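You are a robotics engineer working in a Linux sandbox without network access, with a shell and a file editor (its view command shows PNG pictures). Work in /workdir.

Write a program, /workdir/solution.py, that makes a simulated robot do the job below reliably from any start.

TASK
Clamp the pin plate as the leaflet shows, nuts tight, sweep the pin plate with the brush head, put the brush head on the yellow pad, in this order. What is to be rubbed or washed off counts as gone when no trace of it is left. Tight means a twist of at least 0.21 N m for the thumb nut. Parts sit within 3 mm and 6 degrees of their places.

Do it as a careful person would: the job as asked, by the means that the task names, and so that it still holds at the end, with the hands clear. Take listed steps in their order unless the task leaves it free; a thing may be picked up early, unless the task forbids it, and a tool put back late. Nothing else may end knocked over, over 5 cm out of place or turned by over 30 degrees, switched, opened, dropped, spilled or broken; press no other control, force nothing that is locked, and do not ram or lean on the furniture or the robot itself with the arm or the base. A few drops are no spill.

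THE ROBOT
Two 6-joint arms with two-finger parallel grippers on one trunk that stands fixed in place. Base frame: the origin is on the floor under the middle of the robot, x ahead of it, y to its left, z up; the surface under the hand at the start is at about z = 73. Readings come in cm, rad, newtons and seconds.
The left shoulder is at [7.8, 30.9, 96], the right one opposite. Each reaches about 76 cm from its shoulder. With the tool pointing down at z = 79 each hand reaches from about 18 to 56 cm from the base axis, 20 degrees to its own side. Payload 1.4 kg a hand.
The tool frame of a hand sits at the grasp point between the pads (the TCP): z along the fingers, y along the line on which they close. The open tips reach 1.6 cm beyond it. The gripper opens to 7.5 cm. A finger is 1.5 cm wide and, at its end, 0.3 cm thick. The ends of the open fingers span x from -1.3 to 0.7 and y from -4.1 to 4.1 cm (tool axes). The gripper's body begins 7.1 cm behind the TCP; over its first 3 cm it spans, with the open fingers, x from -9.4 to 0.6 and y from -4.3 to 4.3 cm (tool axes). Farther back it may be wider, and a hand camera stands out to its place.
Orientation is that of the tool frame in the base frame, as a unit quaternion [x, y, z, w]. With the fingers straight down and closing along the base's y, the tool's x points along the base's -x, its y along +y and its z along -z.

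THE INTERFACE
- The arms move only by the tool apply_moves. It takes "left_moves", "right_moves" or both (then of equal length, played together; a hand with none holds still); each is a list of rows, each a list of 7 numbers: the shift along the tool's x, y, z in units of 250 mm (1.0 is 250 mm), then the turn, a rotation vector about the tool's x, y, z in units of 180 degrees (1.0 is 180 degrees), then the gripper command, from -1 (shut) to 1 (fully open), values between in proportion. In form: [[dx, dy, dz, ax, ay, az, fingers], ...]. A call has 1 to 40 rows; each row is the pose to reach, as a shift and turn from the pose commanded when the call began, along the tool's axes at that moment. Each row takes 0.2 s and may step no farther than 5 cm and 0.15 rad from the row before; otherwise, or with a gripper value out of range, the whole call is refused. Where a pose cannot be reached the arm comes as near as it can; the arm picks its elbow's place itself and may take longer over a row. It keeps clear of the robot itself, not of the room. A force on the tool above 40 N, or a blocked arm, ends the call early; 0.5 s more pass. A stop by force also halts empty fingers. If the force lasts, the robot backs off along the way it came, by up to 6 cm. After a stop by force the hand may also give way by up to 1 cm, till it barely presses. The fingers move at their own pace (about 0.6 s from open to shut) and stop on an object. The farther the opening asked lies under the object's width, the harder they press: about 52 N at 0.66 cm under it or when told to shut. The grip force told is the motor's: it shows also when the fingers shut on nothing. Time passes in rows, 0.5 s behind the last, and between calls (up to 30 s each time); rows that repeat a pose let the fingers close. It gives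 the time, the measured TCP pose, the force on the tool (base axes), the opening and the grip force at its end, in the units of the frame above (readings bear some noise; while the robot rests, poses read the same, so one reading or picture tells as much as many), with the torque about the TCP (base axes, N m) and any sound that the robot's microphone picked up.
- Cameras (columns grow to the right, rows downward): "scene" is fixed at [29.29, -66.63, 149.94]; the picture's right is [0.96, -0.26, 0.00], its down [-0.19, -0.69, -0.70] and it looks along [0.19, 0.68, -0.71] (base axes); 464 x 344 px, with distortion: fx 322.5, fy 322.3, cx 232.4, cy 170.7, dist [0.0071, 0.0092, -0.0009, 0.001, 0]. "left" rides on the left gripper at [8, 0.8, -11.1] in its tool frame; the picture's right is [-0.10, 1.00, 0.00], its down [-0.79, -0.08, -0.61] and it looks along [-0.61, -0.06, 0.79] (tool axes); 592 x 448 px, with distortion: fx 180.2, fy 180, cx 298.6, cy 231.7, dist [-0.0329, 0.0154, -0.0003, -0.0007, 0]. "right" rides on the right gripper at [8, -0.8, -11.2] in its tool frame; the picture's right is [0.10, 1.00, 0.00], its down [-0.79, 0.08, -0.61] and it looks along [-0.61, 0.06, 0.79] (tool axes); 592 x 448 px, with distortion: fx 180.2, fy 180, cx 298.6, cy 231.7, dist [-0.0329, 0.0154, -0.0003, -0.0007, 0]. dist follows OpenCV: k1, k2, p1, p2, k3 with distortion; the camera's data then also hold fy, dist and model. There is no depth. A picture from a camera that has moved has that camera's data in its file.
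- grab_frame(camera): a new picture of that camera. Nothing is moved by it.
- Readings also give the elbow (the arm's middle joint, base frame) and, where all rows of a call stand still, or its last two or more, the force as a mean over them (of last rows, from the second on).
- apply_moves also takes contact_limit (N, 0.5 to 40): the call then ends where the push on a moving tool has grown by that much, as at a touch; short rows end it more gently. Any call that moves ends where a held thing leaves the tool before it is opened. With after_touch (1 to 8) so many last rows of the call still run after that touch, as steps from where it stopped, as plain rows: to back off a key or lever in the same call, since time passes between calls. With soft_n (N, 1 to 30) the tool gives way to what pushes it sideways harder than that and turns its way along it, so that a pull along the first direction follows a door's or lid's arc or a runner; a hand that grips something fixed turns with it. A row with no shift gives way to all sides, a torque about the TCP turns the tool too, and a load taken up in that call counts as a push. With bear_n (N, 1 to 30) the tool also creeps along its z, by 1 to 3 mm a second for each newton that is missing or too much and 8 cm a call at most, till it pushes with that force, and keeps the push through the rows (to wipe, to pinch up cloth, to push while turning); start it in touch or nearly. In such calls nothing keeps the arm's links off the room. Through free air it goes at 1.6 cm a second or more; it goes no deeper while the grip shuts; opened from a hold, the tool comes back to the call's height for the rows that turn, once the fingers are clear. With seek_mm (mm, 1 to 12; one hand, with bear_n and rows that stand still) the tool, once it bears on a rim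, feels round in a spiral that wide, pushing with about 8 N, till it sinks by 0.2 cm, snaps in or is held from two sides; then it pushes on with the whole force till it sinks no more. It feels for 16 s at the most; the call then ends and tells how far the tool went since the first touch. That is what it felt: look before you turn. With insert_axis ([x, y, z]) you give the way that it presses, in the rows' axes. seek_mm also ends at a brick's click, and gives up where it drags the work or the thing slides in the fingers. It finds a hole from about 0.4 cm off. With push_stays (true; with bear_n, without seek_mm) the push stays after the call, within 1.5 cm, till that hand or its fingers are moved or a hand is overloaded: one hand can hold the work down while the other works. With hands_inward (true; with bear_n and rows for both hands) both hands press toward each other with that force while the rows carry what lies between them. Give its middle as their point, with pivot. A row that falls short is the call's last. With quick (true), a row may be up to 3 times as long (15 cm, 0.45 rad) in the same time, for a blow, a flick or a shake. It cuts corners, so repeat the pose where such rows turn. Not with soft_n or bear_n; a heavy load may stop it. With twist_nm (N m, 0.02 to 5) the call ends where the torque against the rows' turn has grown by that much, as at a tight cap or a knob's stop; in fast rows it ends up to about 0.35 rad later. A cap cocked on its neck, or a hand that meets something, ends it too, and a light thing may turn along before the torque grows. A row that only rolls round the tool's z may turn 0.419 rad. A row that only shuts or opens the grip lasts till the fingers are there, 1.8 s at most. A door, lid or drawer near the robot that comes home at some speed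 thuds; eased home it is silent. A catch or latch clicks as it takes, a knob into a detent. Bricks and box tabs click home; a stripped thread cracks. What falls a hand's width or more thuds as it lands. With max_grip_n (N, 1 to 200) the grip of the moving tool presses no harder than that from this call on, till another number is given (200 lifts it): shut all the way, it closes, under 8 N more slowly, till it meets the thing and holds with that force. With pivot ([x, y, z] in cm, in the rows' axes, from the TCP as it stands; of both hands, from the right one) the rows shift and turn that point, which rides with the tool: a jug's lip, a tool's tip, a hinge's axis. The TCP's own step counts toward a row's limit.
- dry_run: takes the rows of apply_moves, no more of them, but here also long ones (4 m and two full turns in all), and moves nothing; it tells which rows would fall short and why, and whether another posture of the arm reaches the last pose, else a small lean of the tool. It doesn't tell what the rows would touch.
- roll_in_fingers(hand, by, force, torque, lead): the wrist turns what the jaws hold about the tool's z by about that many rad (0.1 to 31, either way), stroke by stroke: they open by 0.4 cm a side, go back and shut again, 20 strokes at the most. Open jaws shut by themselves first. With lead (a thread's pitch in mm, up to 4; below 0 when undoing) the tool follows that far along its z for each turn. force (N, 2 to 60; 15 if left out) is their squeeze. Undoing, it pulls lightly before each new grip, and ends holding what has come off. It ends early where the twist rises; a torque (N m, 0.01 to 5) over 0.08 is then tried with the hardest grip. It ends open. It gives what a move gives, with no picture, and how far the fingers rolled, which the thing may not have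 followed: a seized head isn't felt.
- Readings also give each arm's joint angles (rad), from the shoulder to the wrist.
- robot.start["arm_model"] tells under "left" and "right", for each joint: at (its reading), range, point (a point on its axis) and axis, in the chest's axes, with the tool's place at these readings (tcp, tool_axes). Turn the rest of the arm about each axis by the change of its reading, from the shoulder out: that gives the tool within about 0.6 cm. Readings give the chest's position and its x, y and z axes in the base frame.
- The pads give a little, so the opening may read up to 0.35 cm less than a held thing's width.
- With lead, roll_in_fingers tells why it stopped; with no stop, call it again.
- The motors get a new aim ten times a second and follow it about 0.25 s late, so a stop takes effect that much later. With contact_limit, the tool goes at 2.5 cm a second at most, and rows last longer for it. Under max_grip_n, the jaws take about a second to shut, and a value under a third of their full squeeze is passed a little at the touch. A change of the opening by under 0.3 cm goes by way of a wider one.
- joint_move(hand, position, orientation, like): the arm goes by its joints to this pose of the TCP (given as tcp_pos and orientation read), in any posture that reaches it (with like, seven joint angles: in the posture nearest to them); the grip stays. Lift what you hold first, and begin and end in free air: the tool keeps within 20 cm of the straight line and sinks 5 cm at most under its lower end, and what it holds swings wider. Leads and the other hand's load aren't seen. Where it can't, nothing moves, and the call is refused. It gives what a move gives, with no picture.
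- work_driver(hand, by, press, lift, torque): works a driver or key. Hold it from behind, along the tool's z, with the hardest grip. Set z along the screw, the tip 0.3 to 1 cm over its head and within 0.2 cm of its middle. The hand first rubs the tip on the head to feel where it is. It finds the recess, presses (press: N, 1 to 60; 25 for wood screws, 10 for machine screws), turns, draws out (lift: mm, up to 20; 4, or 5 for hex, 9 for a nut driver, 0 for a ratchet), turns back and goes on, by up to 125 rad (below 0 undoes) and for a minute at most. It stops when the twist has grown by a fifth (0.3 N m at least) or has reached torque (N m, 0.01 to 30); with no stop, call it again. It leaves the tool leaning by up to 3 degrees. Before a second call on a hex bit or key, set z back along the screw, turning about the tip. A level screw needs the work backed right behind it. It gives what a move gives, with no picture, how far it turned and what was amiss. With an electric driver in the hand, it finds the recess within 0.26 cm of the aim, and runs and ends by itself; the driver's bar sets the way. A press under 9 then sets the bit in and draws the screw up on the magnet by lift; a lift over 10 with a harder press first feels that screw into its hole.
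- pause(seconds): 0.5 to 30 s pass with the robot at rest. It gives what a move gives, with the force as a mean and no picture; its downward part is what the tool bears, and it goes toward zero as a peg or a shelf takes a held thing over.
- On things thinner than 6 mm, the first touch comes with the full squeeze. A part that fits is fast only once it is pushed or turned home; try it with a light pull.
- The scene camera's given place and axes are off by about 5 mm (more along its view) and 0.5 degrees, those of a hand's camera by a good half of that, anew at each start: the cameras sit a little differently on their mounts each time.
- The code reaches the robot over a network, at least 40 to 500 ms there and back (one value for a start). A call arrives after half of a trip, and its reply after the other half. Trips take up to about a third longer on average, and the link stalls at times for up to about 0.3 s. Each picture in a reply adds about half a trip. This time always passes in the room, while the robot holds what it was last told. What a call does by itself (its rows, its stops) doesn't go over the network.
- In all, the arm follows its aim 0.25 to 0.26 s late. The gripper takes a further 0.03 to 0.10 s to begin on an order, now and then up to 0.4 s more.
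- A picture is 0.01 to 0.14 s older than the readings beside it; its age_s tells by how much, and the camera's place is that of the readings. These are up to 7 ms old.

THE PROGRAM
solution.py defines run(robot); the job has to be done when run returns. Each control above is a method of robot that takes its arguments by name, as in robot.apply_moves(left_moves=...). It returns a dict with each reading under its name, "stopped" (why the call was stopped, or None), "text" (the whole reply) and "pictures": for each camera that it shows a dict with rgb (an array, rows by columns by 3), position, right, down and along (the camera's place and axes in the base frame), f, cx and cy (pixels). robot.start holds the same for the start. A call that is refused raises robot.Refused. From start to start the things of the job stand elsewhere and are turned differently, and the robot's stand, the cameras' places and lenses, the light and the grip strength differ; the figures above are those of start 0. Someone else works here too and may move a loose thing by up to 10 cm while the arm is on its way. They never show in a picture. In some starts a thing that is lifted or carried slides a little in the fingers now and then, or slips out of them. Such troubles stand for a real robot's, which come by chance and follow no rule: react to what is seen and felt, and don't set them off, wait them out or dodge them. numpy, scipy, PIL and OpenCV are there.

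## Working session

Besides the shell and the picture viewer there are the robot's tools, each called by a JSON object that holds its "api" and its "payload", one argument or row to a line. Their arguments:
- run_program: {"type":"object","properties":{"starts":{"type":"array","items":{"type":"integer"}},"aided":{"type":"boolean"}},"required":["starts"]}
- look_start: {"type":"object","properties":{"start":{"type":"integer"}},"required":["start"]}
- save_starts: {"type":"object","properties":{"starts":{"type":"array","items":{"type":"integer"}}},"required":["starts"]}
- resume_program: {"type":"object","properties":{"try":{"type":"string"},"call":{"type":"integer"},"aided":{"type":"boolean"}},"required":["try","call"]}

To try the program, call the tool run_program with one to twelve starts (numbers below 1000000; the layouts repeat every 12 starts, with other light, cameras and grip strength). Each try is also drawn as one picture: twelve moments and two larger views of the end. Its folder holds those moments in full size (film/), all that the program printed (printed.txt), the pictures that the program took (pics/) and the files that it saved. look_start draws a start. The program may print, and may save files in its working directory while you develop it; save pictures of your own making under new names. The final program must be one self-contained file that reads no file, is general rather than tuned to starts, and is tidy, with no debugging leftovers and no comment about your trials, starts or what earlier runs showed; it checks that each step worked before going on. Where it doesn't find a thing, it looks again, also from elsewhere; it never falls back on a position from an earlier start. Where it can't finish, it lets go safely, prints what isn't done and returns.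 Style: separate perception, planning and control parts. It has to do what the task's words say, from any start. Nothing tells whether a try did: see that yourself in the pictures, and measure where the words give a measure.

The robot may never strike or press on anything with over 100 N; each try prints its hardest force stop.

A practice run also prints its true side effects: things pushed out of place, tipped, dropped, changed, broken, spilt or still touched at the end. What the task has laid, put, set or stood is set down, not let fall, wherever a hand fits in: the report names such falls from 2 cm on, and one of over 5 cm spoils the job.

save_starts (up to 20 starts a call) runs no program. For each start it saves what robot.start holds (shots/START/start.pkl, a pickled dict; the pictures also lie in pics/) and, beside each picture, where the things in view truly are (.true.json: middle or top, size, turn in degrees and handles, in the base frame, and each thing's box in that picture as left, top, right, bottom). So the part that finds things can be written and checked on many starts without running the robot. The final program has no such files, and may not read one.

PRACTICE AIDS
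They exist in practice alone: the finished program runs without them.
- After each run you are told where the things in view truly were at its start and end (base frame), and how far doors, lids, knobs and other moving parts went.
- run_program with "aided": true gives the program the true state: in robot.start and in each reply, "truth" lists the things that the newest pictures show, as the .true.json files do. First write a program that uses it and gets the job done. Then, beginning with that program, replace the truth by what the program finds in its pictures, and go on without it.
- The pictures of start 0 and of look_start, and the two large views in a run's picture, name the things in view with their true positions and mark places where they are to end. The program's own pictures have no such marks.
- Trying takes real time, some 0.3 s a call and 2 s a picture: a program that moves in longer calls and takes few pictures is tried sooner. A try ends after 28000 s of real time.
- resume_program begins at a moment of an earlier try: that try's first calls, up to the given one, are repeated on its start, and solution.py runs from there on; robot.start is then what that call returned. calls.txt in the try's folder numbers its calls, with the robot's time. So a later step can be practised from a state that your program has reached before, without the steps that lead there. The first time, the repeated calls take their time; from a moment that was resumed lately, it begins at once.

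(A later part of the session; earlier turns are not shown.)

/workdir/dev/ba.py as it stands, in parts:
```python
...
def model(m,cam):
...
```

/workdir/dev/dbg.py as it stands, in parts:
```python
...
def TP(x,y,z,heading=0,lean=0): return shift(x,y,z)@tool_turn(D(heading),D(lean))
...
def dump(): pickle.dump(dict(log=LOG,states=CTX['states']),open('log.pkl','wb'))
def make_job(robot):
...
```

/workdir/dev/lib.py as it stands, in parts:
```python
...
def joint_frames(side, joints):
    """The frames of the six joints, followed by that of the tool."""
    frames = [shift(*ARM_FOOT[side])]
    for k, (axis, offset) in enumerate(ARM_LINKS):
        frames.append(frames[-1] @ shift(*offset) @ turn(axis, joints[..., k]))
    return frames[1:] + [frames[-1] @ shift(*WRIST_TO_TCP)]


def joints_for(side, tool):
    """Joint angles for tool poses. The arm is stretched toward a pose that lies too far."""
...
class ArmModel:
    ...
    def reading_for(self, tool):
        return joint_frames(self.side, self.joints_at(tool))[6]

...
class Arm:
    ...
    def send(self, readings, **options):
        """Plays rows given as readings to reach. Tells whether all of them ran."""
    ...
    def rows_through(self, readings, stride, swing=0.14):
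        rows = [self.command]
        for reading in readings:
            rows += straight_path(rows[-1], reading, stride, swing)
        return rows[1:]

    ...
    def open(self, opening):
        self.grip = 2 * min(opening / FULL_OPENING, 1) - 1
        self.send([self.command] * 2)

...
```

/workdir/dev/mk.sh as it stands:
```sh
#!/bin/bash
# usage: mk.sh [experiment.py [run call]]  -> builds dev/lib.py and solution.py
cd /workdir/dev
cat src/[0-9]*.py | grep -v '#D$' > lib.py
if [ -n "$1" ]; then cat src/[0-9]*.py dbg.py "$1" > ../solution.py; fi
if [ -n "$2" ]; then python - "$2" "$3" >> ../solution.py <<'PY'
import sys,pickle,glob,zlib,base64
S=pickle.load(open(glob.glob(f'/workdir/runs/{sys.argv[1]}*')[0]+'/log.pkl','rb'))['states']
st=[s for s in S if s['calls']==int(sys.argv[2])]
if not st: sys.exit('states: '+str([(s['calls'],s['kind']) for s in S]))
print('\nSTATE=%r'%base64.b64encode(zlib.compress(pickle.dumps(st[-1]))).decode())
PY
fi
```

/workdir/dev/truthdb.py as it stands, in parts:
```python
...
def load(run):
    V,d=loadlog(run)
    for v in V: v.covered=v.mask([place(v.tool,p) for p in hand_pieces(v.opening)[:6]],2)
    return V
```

{"api": "run_program", "payload": {
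  "starts": [9,4],
  "aided": true
}}

```text
start 9: the program ran to its end; ended at 602 s after 337 calls; force stops 0; side effects: jig locate0 is still touched; picture: runs/014_start9/film.png
truly, at the start (base frame, cm): locating pin middle [50.6, 38.7, 75.6], turned 128.0 degrees; locating pin middle [59.1, 18.3, 75.6], turned -39.0 degrees; rest button middle [64.9, 10.7, 74.2], turned -11.0 degrees; rest button middle [54.3, 40.0, 75.0], turned 86.0 degrees; stop pin middle [44.4, 43.3, 75.7], turned 134.0 degrees; stop pin middle [61.6, 34.2, 74.9], turned -2.0 degrees; pin plate middle [56.5, -24.8, 74.7], turned -90.0 degrees; heel post middle [66.7, 7.1, 75.5], turned -89.0 degrees; buffer sleeve middle [58.0, -9.7, 75.1], turned -164.0 degrees; strap clamp middle [43.1, -20.4, 74.4], turned 90.0 degrees; thick washer middle [37.4, -19.0, 74.8], turned -90.0 degrees; heel post middle [60.4, -4.9, 76.3], turned -48.0 degrees; buffer sleeve middle [65.0, -19.2, 74.3], turned 178.0 degrees; strap clamp middle [43.1, -33.1, 74.4], turned -90.0 degrees; thick washer middle [37.4, -24.5, 74.8], turned -90.0 degrees; thumb nut middle [37.4, -30.0, 74.6], turned -90.0 degrees
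truly, at the end (base frame, cm): locating pin middle [46.3, 7.4, 79.2], turned 83.0 degrees; locating pin middle [59.1, 18.3, 75.6], turned -39.0 degrees; rest button middle [45.8, -3.7, 76.8], turned -29.0 degrees; rest button middle [48.7, 7.8, 76.8], turned 22.0 degrees; stop pin middle [44.4, 43.3, 75.7], turned 134.0 degrees; stop pin middle [61.6, 34.2, 74.9], turned -2.0 degrees; pin plate middle [56.5, -24.8, 74.7], turned -90.0 degrees; heel post middle [66.7, 7.1, 75.5], turned -89.0 degrees; buffer sleeve middle [58.0, -9.7, 75.1], turned -164.0 degrees; strap clamp middle [43.1, -20.4, 74.4], turned 90.0 degrees; thick washer middle [37.4, -19.0, 74.8], turned -90.0 degrees; heel post middle [60.4, -4.9, 76.3], turned -48.0 degrees; buffer sleeve middle [65.0, -19.2, 74.3], turned 178.0 degrees; strap clamp middle [43.1, -33.1, 74.4], turned -90.0 degrees; thick washer middle [37.4, -24.5, 74.8], turned -90.0 degrees; thumb nut middle [37.4, -30.0, 74.6], turned -90.0 degrees
e, as far along as the tool got [-2.7, 2.2, 0.9] mm [-2.1  0.   6.5] deg [ 0. -0.  0.]
 321 p86   in hand 0.64 mm [-0.  -0.1 -0.1] deg [0.1 0.1 0. ] at [-1.6  5.7  6.6] tilt 0 | err mm [-2.1 -0.4  5.5] true tilt 1
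 321 p86   in hand 0.25 mm [-5.9 -0.1  3.1] deg [  0.  -13.2   0. ] at [-1.1  5.5  6.2] tilt 14 | err mm [ 3.2 -1.8  1.7] true tilt 1
 322 p86    settle [1.1 0.3 1.6]
 323 p86    settle [-0.9  0.9 -2.5]
 324 p86    settle [-0.7  0.9 -0.6]
 325 p86    settle [ 1.2 -0.8  1.9]
 326 p86    settle [ 0.5 -0.5  1.4]
 327 p86 lowered (np.float64(-0.13000000000000012), np.float64(-0.225166604983954)) left 1.79 stopped in row 2 (left hand): the force on the tool changed by as much as was asked; the commanded pose now lies on the row's line, as far along as the tool got [2.8, -0.6, 2.3] mm [-1.1 -2.4 17.9] deg [-0.2 -0.2  0.1]
 329 p87   in hand 0.63 mm [-0.1 -0.  -0. ] deg [-0.  -0.5 -0. ] at [-1.5  5.5  6.8] tilt 0 | err mm [-1.4 -0.4  4.7] true tilt 1
 329 p87   in hand 0.41 mm [ 0.3 -0.3 -1.5] deg [ 0.7 -3.8  0.2] at [-1.6  5.4  6.9] tilt 4 | err mm [-1.7 -0.6  6.2] true tilt 1
 330 p87    settle [-1.2 -0.3  1.9]
 331 p87    settle [ 0.3 -0.5  1.1]
 332 p87    settle [0.2 0.6 1. ]
 333 p87    settle [ 0.8 -0.   0.5]
 334 p87    settle [-0.6 -0.4  0.8]
 335 p87 lowered (np.float64(0.13000000000000003), np.float64(-0.22516660498395405)) left 1.71 stopped in row 3 (left hand): the force on the tool changed by as much as was asked; the commanded pose now lies on the row's line, as far along as the tool got [-3.4, 2.2, -0.2] mm [ 0.5 -1.9 17.1] deg [ 0.   0.3 -0.2]
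 337 p88   in hand 0.56 mm [-0.  0.  0.] deg [0.1 0.  0. ] at [-1.1  5.4  6.7] tilt 1 | err mm [-1.1 -0.5  5.3] true tilt 1
 337 p88   in hand 0.58 mm [ 0.7  0.3 -1.8] deg [-0.5 -3.  -0.1] at [-1.2  5.4  6.9] tilt 3 | err mm [-1.6 -0.1  7.2] true tilt 1
 337 p88 SETBACK the locating pin does not go into its place
Traceback (most recent call last):
  File "solution.py", line 2103, in run
    for goals in open_steps(job)[:8]: job.fill(goals)
                                      ~~~~~~~~^^^^^^^
  File "solution.py", line 2028, in fill
    self.put(arm, action)
    ~~~~~~~~^^^^^^^^^^^^^
  File "solution.py", line 1986, in put
    self.lower(arm, move.end, site.depth, move.width)
    ~~~~~~~~~~^^^^^^^^^^^^^^^^^^^^^^^^^^^^^^^^^^^^^^^
  File "solution.py", line 1974, in lower
    raise Setback(f"the {kind.name} does not go into its place")
<run_path>.Setback: the locating pin does not go into its place

start 4: the program ran to its end; ended at 498 s after 325 calls; force stops 0; side effects: none; picture: runs/014_start4/film.png
truly, at the start (base frame, cm): locating pin middle [60.5, 11.3, 75.6], turned 172.0 degrees; locating pin middle [65.7, 18.2, 74.8], turned 68.0 degrees; rest button middle [58.5, 15.9, 75.0], turned -71.0 degrees; rest button middle [51.0, 43.3, 75.0], turned -36.0 degrees; stop pin middle [40.9, 42.7, 75.7], turned -35.0 degrees; stop pin middle [59.1, -0.2, 75.7], turned -124.0 degrees; pin plate middle [56.5, -24.8, 74.7], turned -90.0 degrees; heel post middle [48.1, -27.4, 76.3], turned -95.0 degrees; buffer sleeve middle [66.1, -8.7, 74.3], turned 121.0 degrees; strap clamp middle [43.1, -20.4, 74.4], turned 90.0 degrees; thick washer middle [37.4, -19.0, 74.8], turned -90.0 degrees; heel post middle [65.1, -27.1, 75.5], turned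 -54.0 degrees; buffer sleeve middle [48.8, -39.1, 75.1], turned 120.0 degrees; strap clamp middle [43.1, -33.1, 74.4], turned -90.0 degrees; thick washer middle [37.4, -24.5, 74.8], turned -90.0 degrees; thumb nut middle [37.4, -30.0, 74.6], turned -90.0 degrees
truly, at the end (base frame, cm): locating pin middle [45.8, 7.8, 77.4], turned -168.0 degrees; locating pin middle [65.7, 18.2, 74.8], turned 68.0 degrees; rest button middle [45.8, -3.8, 76.8], turned -68.0 degrees; rest button middle [48.8, 7.9, 76.8], turned -84.0 degrees; stop pin middle [40.9, 42.7, 75.7], turned -35.0 degrees; stop pin middle [59.1, -0.2, 75.7], turned -124.0 degrees; pin plate middle [56.5, -24.8, 74.7], turned -90.0 degrees; heel post middle [48.1, -27.4, 76.3], turned -95.0 degrees; buffer sleeve middle [66.1, -8.7, 74.3], turned 121.0 degrees; strap clamp middle [43.1, -20.4, 74.4], turned 90.0 degrees; thick washer middle [37.4, -19.0, 74.8], turned -90.0 degrees; heel post middle [65.1, -27.1, 75.5], turned -54.0 degrees; buffer sleeve middle [48.8, -39.1, 75.1], turned 120.0 degrees; strap clamp middle [43.1, -33.1, 74.4], turned -90.0 degrees; thick washer middle [37.4, -24.5, 74.8], turned -90.0 degrees; thumb nut middle [37.4, -30.0, 74.6], turned -90.0 degrees
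.4  0. ] deg [  0.    0.  -13.9] at [-1.5  5.8  4.4] tilt 0 | err mm [ 0.1 -0.1 -0.3] true tilt 0
 296 p81 SETBACK the locating pin lies otherwise than it seemed
 296 p81 == t=458 real=746 locating pin left 2.1 [-1.5  5.8  4.4] lean  0 hd  -15 pit  -0 jaw  -0 -> [-1.5  5.8  4.3] lean  0 hd  -15 pit   0 jaw   0 
 298 p82 refit locating pin merit 0.86 mm [0.8 0.6 0. ] deg [0.  0.  7.1] at [-1.4  5.8  4.4] tilt 0 | err mm [ 0.9  0.5 -0.3] true tilt 0
 299 p82    settle [-1.1 -0.2  0.1]
 301 p83 refit locating pin merit 0.85 mm [ 0.2 -0.3  0. ] deg [  0.    0.  -15.3] at [-1.4  5.8  4.4] tilt 0 | err mm [ 1.1  0.2 -0.3] true tilt 0
 301 p83 at grasp mm [0.1 0.8 0.6] deg [-0.2 -0.1 15.4]
 302 p83 shut 1.27 1.36
 305 p84   in hand 0.46 mm [ 0.3 -0.1 -0. ] deg [-0.3  0.4  0. ] at [-1.5  5.8  6.8] tilt 0 | err mm [ 0.5 -0.3 -0.9] true tilt 0
 305 p84   in hand 0.48 mm [ 1.8 -0.  -3.6] deg [ 0.3 -4.3  0. ] at [-1.7  5.8  7.2] tilt 4 | err mm [-0.9  0.1  2.7] true tilt 0
 306 p84    settle [1.2 0.7 0.2]
 307 p84    settle [-0.  -0.  -0.2]
 308 p84 lowered (0.0, 0.0) left 0.41 stopped in row 6 (left hand): the force on the tool changed by as much as was asked; the commanded pose now lies on the row's line, as far along as the tool got [-0.1, -0.4, 1.5] mm [-0.   0.6  4.1] deg [ 0.1 -0.1 -0.1]
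 310 p85   in hand 0.54 mm [-0.1 -0.1 -0.1] deg [ 0.1 -0.5  0. ] at [-1.5  5.8  6.3] tilt 0 | err mm [-1.4 -0.2  3.2] true tilt 4
 310 p85   in hand 0.40 mm [ 1.3  0.1 -2. ] deg [ 0.1 -0.6  0. ] at [-1.7  5.8  6.5] tilt 1 | err mm [-2.6  0.3  5.2] true tilt 4
 311 p85    settle [-0.8  0.2 -1.9]
 312 p85    settle [0.9 0.3 2. ]
 313 p85    settle [-0.5 -0.1 -2.6]
 314 p85    settle [-0.7 -0.1  0.8]
 315 p85    settle [-0.7  0.1 -1. ]
 316 p85 lowered (0.0, 0.0) left 0.27 None [1.6, -0.3, 3.4] mm [-0.1 -0.5  2.7] deg [ 0.2 -0.1 -0.1]
 319 p86 sits locating pin rating 0.00 agreement 0.00 mm [0. 0. 0.] deg [0. 0. 0.] at [-1.5  5.8  4.3] tilt 0 | err mm [ 0.   0.  -0.5] true tilt 0
 319 p86 LOSE ['locating pin'] the locating pin is not where it was put
 325 p89 looked around [-1.5   5.8   4.35] {}
 325 p89 SETBACK the locating pin is not where it was put
Traceback (most recent call last):
  File "solution.py", line 2103, in run
    for goals in open_steps(job)[:8]: job.fill(goals)
                                      ~~~~~~~~^^^^^^^
  File "solution.py", line 2032, in fill
    raise Setback(f"a {kind.name} could not be fitted")
<run_path>.Setback: a locating pin could not be fitted
```

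```bash
cd /workdir; cut -c1-190 runs/014_start9/printed.txt | sed 's/stopped in row.*tool got/STOP/' | head -120
```

```text
  29 p15 == t=51 real=104 rest button left 2.0 [ 7. 38.  2.] lean  5 hd   19 pit   5 jaw  -0 -> [1.5 5.8 3.7] lean  5 hd  -30 pit   5 jaw   0 
  31 p16 refit rest button merit 1.49 mm [ 0.2 -0.  -0. ] deg [ 0.   0.  11.7] at [ 7. 38.  2.] tilt 0 | err mm [-0.1  0.3 -0. ] true tilt 0
  31 p16 SETBACK the rest button lies otherwise than it seemed
  31 p16 == t=87 real=130 rest button left 2.0 [ 7. 38.  2.] lean  5 hd   16 pit   5 jaw  -0 -> [1.5 5.8 3.7] lean  5 hd  -30 pit   5 jaw   0 
  33 p17 refit rest button merit 1.57 mm [ 0.1 -0.1  0. ] deg [ 0.   0.  11.3] at [ 7. 38.  2.] tilt 0 | err mm [ 0.   0.2 -0. ] true tilt 0
  33 p17 SETBACK the rest button lies otherwise than it seemed
  33 p17 == t=92 real=138 rest button left 2.0 [ 7. 38.  2.] lean  5 hd   12 pit   5 jaw   0 -> [1.5 5.8 3.7] lean  5 hd  -30 pit   5 jaw   0 
  35 p18 refit rest button merit 1.56 mm [ 0.7 -0.4 -0. ] deg [-0.   0.  10.9] at [ 7.1 38.   2. ] tilt 0 | err mm [ 0.7 -0.2 -0. ] true tilt 0
  35 p18 SETBACK the rest button lies otherwise than it seemed
  35 p18 == t=96 real=145 rest button left 2.0 [ 7.1 38.   2. ] lean  5 hd    8 pit   5 jaw  -0 -> [1.5 5.8 3.7] lean  5 hd  -30 pit   5 jaw   0 
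  37 p19 refit rest button merit 1.59 mm [-0.7  0.5 -0. ] deg [ 0. -0. 15.] at [ 7. 38.  2.] tilt 0 | err mm [-0.   0.3 -0. ] true tilt 0
  37 p19 SETBACK the rest button lies otherwise than it seemed
  37 p19 == t=100 real=151 rest button left 2.0 [ 7. 38.  2.] lean  5 hd    8 pit   5 jaw  -0 -> [1.5 5.8 3.7] lean  5 hd  -30 pit   5 jaw   0 
  39 p20 refit rest button merit 1.59 mm [0.2 0.1 0. ] deg [  0.    0.  -17.7] at [ 7. 38.  2.] tilt 0 | err mm [ 0.2  0.5 -0. ] true tilt 0
  39 p20 SETBACK the rest button lies otherwise than it seemed
  39 p20 == t=105 real=159 rest button left 2.0 [ 7. 38.  2.] lean  5 hd   20 pit   5 jaw   0 -> [1.5 5.8 3.7] lean  5 hd  -30 pit   5 jaw   0 
  41 p21 refit rest button merit 1.53 mm [-1.   0.3 -0. ] deg [-0.   0.  11.1] at [ 6.9 38.1  2. ] tilt 0 | err mm [-0.8  0.7 -0. ] true tilt 0
  41 p21 SETBACK the rest button lies otherwise than it seemed
  41 p21 == t=110 real=166 rest button left 2.0 [ 6.9 38.1  2. ] lean  5 hd   17 pit   5 jaw   0 -> [1.5 5.8 3.7] lean  5 hd  -30 pit   5 jaw   0 
  43 p22 refit rest button merit 1.57 mm [ 0.5 -0.3 -0. ] deg [-0.  -0.  10.9] at [ 7. 38.  2.] tilt 0 | err mm [-0.3  0.4 -0. ] true tilt 0
  43 p22 SETBACK the rest button lies otherwise than it seemed
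  43 p22 == t=114 real=174 rest button left 2.0 [ 7. 38.  2.] lean  5 hd   12 pit   5 jaw  -0 -> [1.5 5.8 3.7] lean  5 hd  -30 pit   5 jaw   0 
  45 p23 refit rest button merit 1.50 mm [ 0.5 -0.7 -0. ] deg [-0.   0.  13.6] at [ 7. 38.  2.] tilt 0 | err mm [ 0.2 -0.2 -0. ] true tilt 0
  45 p23 SETBACK the rest button lies otherwise than it seemed
  45 p23 == t=118 real=183 rest button left 2.0 [ 7. 38.  2.] lean  5 hd   11 pit   5 jaw  -0 -> [1.5 5.8 3.7] lean  5 hd  -30 pit   5 jaw   0 
  47 p24 refit rest button merit 1.56 mm [0.  0.1 0. ] deg [0.  0.  0.7] at [ 7. 38.  2.] tilt 0 | err mm [ 0.2 -0.1 -0. ] true tilt 0
  48 p24    settle [-0.8  0.6 -1. ]
  50 p25 refit rest button merit 1.48 mm [-0.3  0.4 -0. ] deg [ 0.   0.  13.5] at [ 7. 38.  2.] tilt 0 | err mm [-0.1  0.2 -0. ] true tilt 0
  50 p25 at grasp mm [ 0.2 -0.2  1.7] deg [ -0.   -0.1 -13.7]
  51 p25 corrected mm [ 0.5 -1.4 -0.7] deg [-0.3  0.  -0.1]
  52 p25 corrected mm [-0.2 -0.7 -0.2] deg [-0.2  0.   0.1]
  53 p25 shut 1.29 1.36
  56 p26   in hand 0.11 mm [-0.1 -0.  -0.1] deg [-0.1  0.   0. ] at [1.6 5.7 6.3] tilt 0 | err mm [-2.2  1.1 -3.4] true tilt 0
  56 p26   in hand 0.62 mm [-3.7  0.1 -1.7] deg [-0.4  0.6  0. ] at [1.9 5.5 6.4] tilt 1 | err mm [ 0.8 -0.5 -1.5] true tilt 0
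  57 p26    settle [-2.1  1.5 -3.9]
  58 p26    settle [ 1.8 -1.8  3.3]
  59 p26    settle [ 0.3 -0.1  0.7]
  60 p26    settle [-0.5 -0.3 -1.3]
  61 p26    settle [-0.3 -0.4 -0. ]
  62 p26 lowered (0.0, 0.0) left 0.07 None [-1.6, 1.2, 4.6] mm [ 0.7 -0.3  0.7] deg [0.  0.2 0. ]
  65 p27 sits rest button rating 0.00 agreement 0.00 mm [0. 0. 0.] deg [0. 0. 0.] at [1.5 5.8 3.7] tilt 0 | err mm [ 0.   0.  -0.5] true tilt 0
  65 p27 LOSE ['rest button'] the rest button is not where it was put
  71 p30 looked around [1.5  5.8  3.75] {}
  71 p30 SETBACK the rest button is not where it was put
  71 p30 == t=163 real=251 rest button left 2.1 [1.5 5.8 3.8] lean  5 hd  -21 pit   5 jaw  -0 -> [1.5 5.8 3.7] lean  5 hd  -30 pit   5 jaw   0 
  73 p31 refit rest button merit 1.13 mm [-0.3 -0.  -0. ] deg [ 0.  -0.  -1.4] at [1.5 5.8 3.8] tilt 0 | err mm [-0.2 -0.  -0.5] true tilt 0
  74 p31    settle [ 1.4 -0.2  1.2]
  75 p31    settle [-2.4  1.1 -4.8]
  76 p31    settle [ 1.7 -0.2  2.5]
  77 p31    settle [-1.5 -0.3 -0.8]
  78 p31    settle [ 0.6 -0.9  2.6]
  80 p32 refit rest button merit 1.09 mm [ 0.1 -0.1  0. ] deg [ -0.   0. -13.] at [1.5 5.8 3.8] tilt 0 | err mm [-0.1 -0.2 -0.5] true tilt 0
  80 p32 at grasp mm [-0.1  0.9  0.2] deg [-0.2 -0.2 13.4]
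  81 p32 shut 1.26 1.36
  84 p33   in hand 0.77 mm [-0.8 -0.1 -0.4] deg [-0.  -0.2  0. ] at [1.6 5.8 6.1] tilt 0 | err mm [ 1.1 -1.1 -1. ] true tilt 1
  84 p33   in hand 0.67 mm [-0.8 -0.1 -0.3] deg [ 0.  -0.4 -0. ] at [1.6 5.8 6.1] tilt 0 | err mm [ 1.1 -1.2 -1. ] true tilt 1
  85 p33    settle [0.1 0.3 0.7]
  86 p33    settle [ 1.   1.  -0.6]
  87 p33    settle [-0.2 -1.1  0.3]
  88 p33    settle [-0.1 -0.7  1.1]
  89 p33    settle [-1.3  0.7 -1.8]
  90 p33 lowered (0.0, 0.0) left -0.07 None [0.0, 0.8, 0.3] mm [ 0.6 -0.  -0.7] deg [-0.  -0.2 -0. ]
  93 p34 sits rest button rating 0.53 agreement 0.84 mm [-0.4 -0.2 -0. ] deg [-0.1 -0.  -0.2] at [1.5 5.8 3.7] tilt 0 | err mm [ 0.   0.  -0.5] true tilt 0
  93 p34 == t=200 real=304 rest button left 3.4 [17.6  8.7  1.2] lean 30 hd  -31 pit  30 jaw  -0 -> [-1.5 -5.8  3.7] lean 30 hd  -45 pit  30 jaw   0 
  95 p35 refit rest button merit 1.50 mm [-0.7 -1.4 -0. ] deg [ 0. -0. -4.] at [17.5  8.5  1.2] tilt 0 | err mm [-0.7 -1.5 -0. ] true tilt 0
  96 p35    settle [ 1.7 -0.6  4. ]
  97 p35    settle [ 1.6 -1.   0.6]
  98 p35    settle [ 0.1 -0.6 -0.3]
 100 p36    low share 0.5
 100 p36 refit rest button merit 1.40 mm [ 0.   0.1 -0. ] deg [ 0.  -0.   8.8] at [17.5  8.6  1.2] tilt 0 | err mm [-0.6 -1.4 -0. ] true tilt 0
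 100 p36 at grasp mm [-3.9  1.4 -6.6] deg [ 0.3  0.9 -8.9]
 101 p36 corrected mm [-0.6  1.   1.3] deg [ 0.2 -0.1  0. ]
 102 p36 corrected mm [ 3.2 -0.5  3.8] deg [-0.1 -0.3 -0.1]
 103 p36 shut 1.26 1.36
 106 p37   in hand 0.49 mm [ 0.7 -0.4  0.5] deg [ 0.3  0.3 -0.2] at [-1.3 -6.1  6.4] tilt 0 | err mm [-0.5  0.   0.7] true tilt 3
 106 p37   in hand 0.68 mm [-0.1 -0.7  2.1] deg [ 1.1  4.3 -0.8] at [-1.3 -6.2  6.3] tilt 4 | err mm [ 0.4 -1.3 -0.4] true tilt 3
 107 p37    settle [-0.2  1.1  0.2]
 108 p37    settle [-0.5  0.2 -0.9]
 109 p37    settle [ 0.1  0.3 -0.1]
 110 p37 lowered (0.0, 0.0) left 1.09 stopped in row 4 (left hand): the force on the tool changed by as much as was asked; the commanded pose now lies on the row's line, as far along as the 
 112 p38   in hand 0.80 mm [-0.2 -0.   0.2] deg [ 0.3  0.1 -0.2] at [-1.2 -5.8  5.9] tilt 0 | err mm [ 0.5 -1.8  0.1] true tilt 3
 112 p38   in hand 0.74 mm [-0.5 -0.1  0.9] deg [ 0.4 -0.4 -0.3] at [-1.2 -5.8  5.9] tilt 1 | err mm [ 1.  -2.3 -0.2] true tilt 3
 113 p38    settle [-1.4  1.7 -1.3]
 114 p38    settle [ 1.  -0.3  1.1]
 115 p38    settle [-0.3  0.1 -1.1]
 116 p38    settle [ 1.6 -1.2  1.1]
 117 p38    settle [-1.   0.7  0.1]
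 118 p38 lowered (0.0, 0.0) left -0.06 None [-1.1, 1.8, 2.6] mm [ 0.5 -0.9 -0.6] deg [-0.3 -0.5  0. ]
 121 p39 sits rest button rating 0.55 agreement 0.62 mm [ 0.4 -0.9 -0. ] deg [0. 0. 1.] at [-1.5 -5.8  3.7] tilt 0 | err mm [ 0.   0.  -0.5] true tilt 0
 121 p39 == t=242 real=378 locating pin left 2.1 [ 3.3 36.7  2.6] lean  0 hd   13 pit   0 jaw   0 -> [-1.5  5.8  4.3] lean  0 hd  -15 pit   0 jaw   0 
 123 p40 refit locating pin merit 1.29 mm [ 0.4 -0.2 -0. ] deg [ -0.    0.  -10.4] at [ 3.3 36.7  2.6] tilt 0 | err mm [0.2 0.1 0. ] true tilt 0
 123 p40 SETBACK the locating pin lies otherwise than it seemed
 123 p40 == t=251 real=390 locating pin left 2.1 [ 3.3 36.7  2.6] lean  0 hd   18 pit  -0 jaw   0 -> [-1.5  5.8  4.3] lean  0 hd  -15 pit   0 jaw   0 
 125 p41 refit locating pin merit 1.40 mm [-0.3  0.4  0. ] deg [ -0.   -0.  -13.9] at [ 3.3 36.8  2.6] tilt 0 | err mm [-0.1  0.5  0. ] true tilt 0
 125 p41 SETBACK the locating pin lies otherwise than it seemed
 125 p41 == t=256 real=401 locating pin left 2.1 [ 3.3 36.8  2.6] lean  0 hd   19 pit  -0 jaw  -0 -> [-1.5  5.8  4.3] lean  0 hd  -15 pit   0 jaw   0 
 127 p42    low share 0.51
 127 p42 refit locating pin merit 1.33 mm [-0.1  0.5 -0. ] deg [ -0.   -0.  -16.2] at [ 3.3 36.8  2.6] tilt 0 | err mm [-0.2  1.   0. ] true tilt 0
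 127 p42 SETBACK the locating pin lies otherwise than it seemed
 127 p42 == t=261 real=409 locating pin left 2.1 [ 3.3 36.8  2.6] lean  0 hd   18 pit   0 jaw  -0 -> [-1.5  5.8  4.3] lean  0 hd  -15 pit   0 jaw   0 
 129 p43 refit locating pin merit 1.47 mm [-0.2 -0.3  0. ] deg [ 0.   0.  -9.3] at [ 3.3 36.8  2.6] tilt 0 | err mm [-0.3  0.6  0. ] true tilt 0
 129 p43 SETBACK the locating pin lies otherwise than it seemed
 129 p43 == t=266 real=418 locating pin left 2.1 [ 3.3 36.8  2.6] lean  0 hd    9 pit  -0 jaw  -0 -> [-1.5  5.8  4.3] lean  0 hd  -15 pit   0 jaw   0 
 131 p44 refit locating pin merit 1.40 mm [ 0.5 -0.8 -0. ] deg [ 0.  -0.  -8.9] at [ 3.3 36.7  2.6] tilt 0 | err mm [ 0.2 -0.1 -0. ] true tilt 0
 131 p44 SETBACK the locating pin lies otherwise than it seemed
 131 p44 == t=271 real=426 locating pin left 2.1 [ 3.3 36.7  2.6] lean  0 hd   15 pit   0 jaw  -0 -> [-1.5  5.8  4.3] lean  0 hd  -15 pit   0 jaw   0 
 133 p45 refit locating pin merit 1.38 mm [-0.2  1.3  0. ] deg [ -0.   0. -18.] at [ 3.3 36.8  2.6] tilt 0 | err mm [0.  1.2 0. ] true tilt 0
 133 p45 SETBACK the locating pin lies otherwise than it seemed
 133 p45 == t=276 real=434 locating pin left 2.1 [ 3.3 36.8  2.6] lean  0 hd   12 pit  -0 jaw  -0 -> [-1.5  5.8  4.3] lean  0 hd  -15 pit   0 jaw   0 
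 135 p46 refit locating pin merit 1.48 mm [ 0.3 -1.2 -0. ] deg [-0.  -0.  -4.8] at [ 3.3 36.7  2.6] tilt 0 | err mm [ 0.3 -0.   0. ] true tilt 0
 136 p46    settle [-0.3 -0.2 -1. ]
 138 p47 refit locating pin merit 1.51 mm [-0.2  0.1  0. ] deg [  0.    0.  -18.6] at [ 3.3 36.7  2.6] tilt 0 | err mm [0.1 0.1 0. ] true tilt 0
 138 p47 at grasp mm [ 0.4 -0.4  0.8] deg [-0.1 -0.2 18.5]
 139 p47 shut 1.26 1.36
 142 p48   in hand 0.52 mm [-0.  -0.4 -0.4] deg [ 0.6  1.  -0. ] at [-1.5  5.7  7. ] tilt 1 | err mm [ 0.5 -0.1 -1. ] true tilt 0
 142 p48   in hand 0.39 mm [ 2.1 -0.  -5.5] deg [ 0.3 -4.6  0. ] at [-1.7  5.8  7.5] tilt 5 | err mm [-1.4  0.8  4.1] true tilt 0
 143 p48    settle [-2.8  1.7 -3.3]
 144 p48    settle [ 2.3 -0.9  4.3]
 145 p48    settle [ 0.3 -0.6 -0. ]
 146 p48    settle [-0.7 -0.3 -0.1]
```

```bash
cd /workdir/dev; cat e4.py fr.py fr2.py; ls ../runs/013_start9; sed -n 120,200p ../runs/014_start9/printed.txt | cut -c1-190 | sed 's/stopped in row.*tool got/STOP/' | grep -v settle | head -30
```

```text
def run(robot):
    arms,B=setup(robot);rng=np.random.default_rng(1);out=[]
    for h,T in(('left',TP(0,8,16,-25,15)),('left',TP(0,10,16,-25,0)),('right',TP(12,-20,16,10,35))):
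        a=arms[h];rows=a.rows_through([T]);a.send(rows+a.shaken(rows[-1]));c0=a.command
        out.append((h,'shake',a.command,a.reading,a.force,a.reply[h+'_joint angles']))
        p=np.zeros(3)
        for k in range(22):
            p=.6*p+rng.normal(size=3)*.25
            a.send(straight_path(a.command,shift(*p)@c0,.3,.1))
            out.append((h,'step',a.command,a.reading,a.force,a.reply[h+'_joint angles']))
        for k in range(3):
            a.send([shift(z=1)@c0,c0]+a.shaken(c0));out.append((h,'shake',a.command,a.reading,a.force,a.reply[h+'_joint angles']))
        a.move(TP(-14,32 if h=='left' else -32,20))
    pickle.dump(out,open('fr.pkl','wb'))
from ba import *
from kin0 import Kin,J
np.set_printoptions(precision=2,suppress=True,linewidth=190)
st,log=pickle.load(open('../runs/006_start10/log.pkl','rb'))
for h in('right',):
    k=Kin(st,h);qp=k.q0
    for hh,p,R,r,pic in log:
        if hh!=h: continue
        q=np.array(r[h+'_joint angles'])[J];qc=k.ik(p,R,q);tp,tR,ax,pt=k.fk(q)
        Jm=np.r_[np.cross(ax,tp-pt).T/100,ax.T];tau=Jm.T@np.r_[r[h+'_force'],r[h+'_moment']]
        print(q-qp,(q-qc)*1000,tau);qp=q
from ba import *
from kin0 import Kin,J
np.set_printoptions(precision=1,suppress=True,linewidth=190)
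for run in('007_start4',):
    st,log=pickle.load(open(f'../runs/{run}/log.pkl','rb'));h='right'
    k=Kin(st,h)
    for tag,p,R,r in log[:58]:
        q=np.array(r[h+'_joint angles'])[J];qc=k.ik(p,R,q)
        mp=np.array(r[h+'_tcp_pos']);mR=Rot.from_quat(r[h+'_orientation']).as_matrix();qm=k.ik(mp,mR,q)
        if tag=='go':q0=q
        print(tag,(p-log[0][1])*10,(mp-log[0][1])*10,'qc',(qc-q0)*1000,'q',(q-q0)*1000,r[h+'_force'])
calls.txt
film
film.png
fr.pkl
pics
printed.txt
solution.py
 148 p48 lowered (0.0, 0.0) left -0.05 stopped in row 6 (left hand): the force on the tool changed by as much as was asked; the commanded pose now lies on the row's line, as far along as the
 151 p49 sits locating pin rating 0.00 agreement 0.00 mm [0. 0. 0.] deg [0. 0. 0.] at [-1.5  5.8  4.3] tilt 0 | err mm [ 0.  -1.  -0.5] true tilt 0
 151 p49 LOSE ['locating pin'] the locating pin is not where it was put
 157 p52 looked around [-1.5   5.8   4.35] {}
 157 p52 SETBACK the locating pin is not where it was put
 157 p52 == t=319 real=487 locating pin left 2.1 [-1.5  5.8  4.4] lean  0 hd   -6 pit  -0 jaw   0 -> [-1.5  5.8  4.3] lean  0 hd  -15 pit   0 jaw   0 
 159 p53 refit locating pin merit 0.94 mm [0.6 0.1 0. ] deg [-0.   0.  10.6] at [-1.5  5.8  4.4] tilt 0 | err mm [ 0.4 -1.  -0.5] true tilt 0
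 159 p53 SETBACK the locating pin lies otherwise than it seemed
 159 p53 == t=326 real=496 locating pin left 2.1 [-1.5  5.8  4.4] lean  0 hd  -10 pit  -0 jaw  -0 -> [-1.5  5.8  4.3] lean  0 hd  -15 pit   0 jaw   0 
 161 p54 refit locating pin merit 0.95 mm [-0.7 -0.5  0.5] deg [ 1.8  4.2 23.6] at [-1.5  5.8  4.4] tilt 5 | err mm [-0.3 -1.5 -0. ] true tilt 0
 161 p54 SETBACK the locating pin lies otherwise than it seemed
 161 p54 == t=331 real=502 locating pin left 2.1 [-1.5  5.8  4.4] lean  1 hd   -1 pit   1 jaw   1 -> [-1.5  5.8  4.3] lean  5 hd  -15 pit   5 jaw   0 
 163 p55 refit locating pin merit 1.22 mm [-0.1  0.5  0. ] deg [-0.6 -4.5  6.7] at [-1.5  5.8  4.4] tilt 0 | err mm [-0.5 -1.   0. ] true tilt 0
 167 p56 refit locating pin merit 1.12 mm [ 0.2 -0.2  0. ] deg [-0.   0.  -6.3] at [-1.5  5.8  4.4] tilt 0 | err mm [-0.2 -1.1  0. ] true tilt 0
 167 p56 at grasp mm [-0.7  0.2  0.7] deg [-0.1 -0.4  6.3]
 168 p56 shut 1.26 1.36
 171 p57   in hand 0.45 mm [-0.3 -0.1 -0.4] deg [ 0.   0.8 -0. ] at [-1.3  5.9  6.8] tilt 1 | err mm [-0.1 -0.7 -0.9] true tilt 1
 171 p57   in hand 0.34 mm [ 1.8 -0.1 -3.8] deg [ 0.6  1.1 -0.1] at [-1.5  6.   7.1] tilt 1 | err mm [-2.4 -0.2  2.3] true tilt 1
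 177 p57 lowered (0.0, 0.0) left -0.03 None [-2.1, 1.1, 3.0] mm [ 0.  -0.7 -0.3] deg [ 0.2 -0.1 -0.1]
 180 p58 sits locating pin rating 0.00 agreement 0.00 mm [0. 0. 0.] deg [0. 0. 0.] at [-1.5  5.8  4.3] tilt 0 | err mm [ 0.   0.  -0.5] true tilt 0
 180 p58 LOSE ['locating pin'] the locating pin is not where it was put
 186 p61 looked around [-1.5   5.8   4.35] {}
 186 p61 SETBACK the locating pin is not where it was put
 186 p61 == t=372 real=562 locating pin left 2.1 [-1.5  5.7  4.4] lean  0 hd   -9 pit  -0 jaw  -0 -> [-1.5  5.8  4.3] lean  0 hd  -15 pit   0 jaw   0 
 188 p62 refit locating pin merit 1.00 mm [-0.3 -0.   0.2] deg [ -0.6   6.  -12.4] at [-1.5  5.7  4.4] tilt 6 | err mm [-0.4 -0.6 -0.2] true tilt 0
 188 p62 SETBACK the locating pin lies otherwise than it seemed
 188 p62 == t=380 real=573 locating pin left 2.1 [-1.5  5.7  4.4] lean  1 hd   -7 pit  -1 jaw  -1 -> [-1.5  5.8  4.3] lean  5 hd  -15 pit   5 jaw   0 
 190 p63 refit locating pin merit 0.89 mm [ 0.5 -0.2  0.1] deg [ -1.8  -0.8 -18.5] at [-1.5  5.7  4.4] tilt 5 | err mm [ 0.  -0.8 -0.1] true tilt 0
 190 p63 SETBACK the locating pin lies otherwise than it seemed
 190 p63 == t=384 real=580 locating pin left 2.1 [-1.5  5.7  4.4] lean  1 hd  -11 pit  -0 jaw  -1 -> [-1.5  5.8  4.3] lean  5 hd  -15 pit   5 jaw   0 
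```

```bash
cd /workdir/dev; cat > e6.py <<'EOF'
def run(robot):
    job=make_job(robot);out=[];rng=np.random.default_rng(0)
    for k,T in((0,TP(0,8,17,-25,10)),(1,TP(14,-24,15,10,35))):
        a=job.arms[k];h=a.side
        a.send(a.rows_through([a.model.reading_for(T)],3));q0=joints_for(h,a.command)
        def go(tag,qs):
            a.send(list(joint_frames(h,q0+np.outer(qs,np.ones(6)*[1,-1,1,1,1,1]) /1000)[6]));out.append((h,tag,joints_for(h,a.command)-q0,joints_for(h,a.reading)-q0,a.reply[h+'_force']))
        go('pre',[-30,-15,0])
        for x in list(range(2,21,2))+list(range(18,-21,-2)): go('stair',[x])
        for v in(1,3,10,30):
            for s in(1,-1,1,-1): go(f'v{v}',[-s*45,-s*45]+list(s*np.r_[np.linspace(-45,-6*v,3)[1:] if v<7 else [],np.arange(max(-6*v,-30),1,v)]))
        a.send(a.rows_through([a.model.reading_for(TP(-14,40 if k==0 else -40,22))],3))
    pickle.dump(out,open('fr.pkl','wb'))
EOF
./mk.sh e6.py
```

```text
(no output)
```

{"api": "run_program", "payload": {
  "starts": [9],
  "aided": true
}}

```text
start 9: the program ran to its end; ended at 152 s after 98 calls; force stops 0; side effects: none; picture: runs/015_start9/film.png
truly, at the start (base frame, cm): locating pin middle [50.6, 38.7, 75.6], turned 128.0 degrees; locating pin middle [59.1, 18.3, 75.6], turned -39.0 degrees; rest button middle [64.9, 10.7, 74.2], turned -11.0 degrees; rest button middle [54.3, 40.0, 75.0], turned 86.0 degrees; stop pin middle [44.4, 43.3, 75.7], turned 134.0 degrees; stop pin middle [61.6, 34.2, 74.9], turned -2.0 degrees; pin plate middle [56.5, -24.8, 74.7], turned -90.0 degrees; heel post middle [66.7, 7.1, 75.5], turned -89.0 degrees; buffer sleeve middle [58.0, -9.7, 75.1], turned -164.0 degrees; strap clamp middle [43.1, -20.4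, 74.4], turned 90.0 degrees; thick washer middle [37.4, -19.0, 74.8], turned -90.0 degrees; heel post middle [60.4, -4.9, 76.3], turned -48.0 degrees; buffer sleeve middle [65.0, -19.2, 74.3], turned 178.0 degrees; strap clamp middle [43.1, -33.1, 74.4], turned -90.0 degrees; thick washer middle [37.4, -24.5, 74.8], turned -90.0 degrees; thumb nut middle [37.4, -30.0, 74.6], turned -90.0 degrees
truly, at the end (base frame, cm): locating pin middle [50.6, 38.7, 75.6], turned 128.0 degrees; locating pin middle [59.1, 18.3, 75.6], turned -39.0 degrees; rest button middle [64.9, 10.7, 74.2], turned -11.0 degrees; rest button middle [54.3, 40.0, 75.0], turned 86.0 degrees; stop pin middle [44.4, 43.3, 75.7], turned 134.0 degrees; stop pin middle [61.6, 34.2, 74.9], turned -2.0 degrees; pin plate middle [56.5, -24.8, 74.7], turned -90.0 degrees; heel post middle [66.7, 7.1, 75.5], turned -89.0 degrees; buffer sleeve middle [58.0, -9.7, 75.1], turned -164.0 degrees; strap clamp middle [43.1, -20.4, 74.4], turned 90.0 degrees; thick washer middle [37.4, -19.0, 74.8], turned -90.0 degrees; heel post middle [60.4, -4.9, 76.3], turned -48.0 degrees; strap clamp middle [43.1, -33.1, 74.4], turned -90.0 degrees; thick washer middle [37.4, -24.5, 74.8], turned -90.0 degrees; thumb nut middle [37.4, -30.0, 74.6], turned -90.0 degrees; thumb nut middle [58.5, -39.0, 74.6], turned 71.0 degrees
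```

```bash
cd /workdir/dev; python -c "
from vis import *
np.set_printoptions(precision=1,suppress=True,linewidth=190,formatter={'float':lambda x:f'{x:6.1f}'})
o=pickle.load(open(sorted(glob.glob('../runs/*/fr.pkl'))[-1],'rb'));S=np.array([1,-1,1,1,1,1])
for h,t,c,r,f in o:
    if t=='stair' and h=='right' and round(c[0]*1000)%4: continue
    print(h[0],f'{t:6s}{c[0]*1000:5.0f}',r*S*1000)
"
```

```text
Traceback (most recent call last):
  File "<string>", line 2, in <module>
    from vis import *
  File "/workdir/dev/vis.py", line 1, in <module>
    from lib import *
  File "/workdir/dev/lib.py", line 2014
    raise Setback(f"a {kind.name} could not be fitted")
IndentationError: expected an indented block after 'except' statement on line 2013
```

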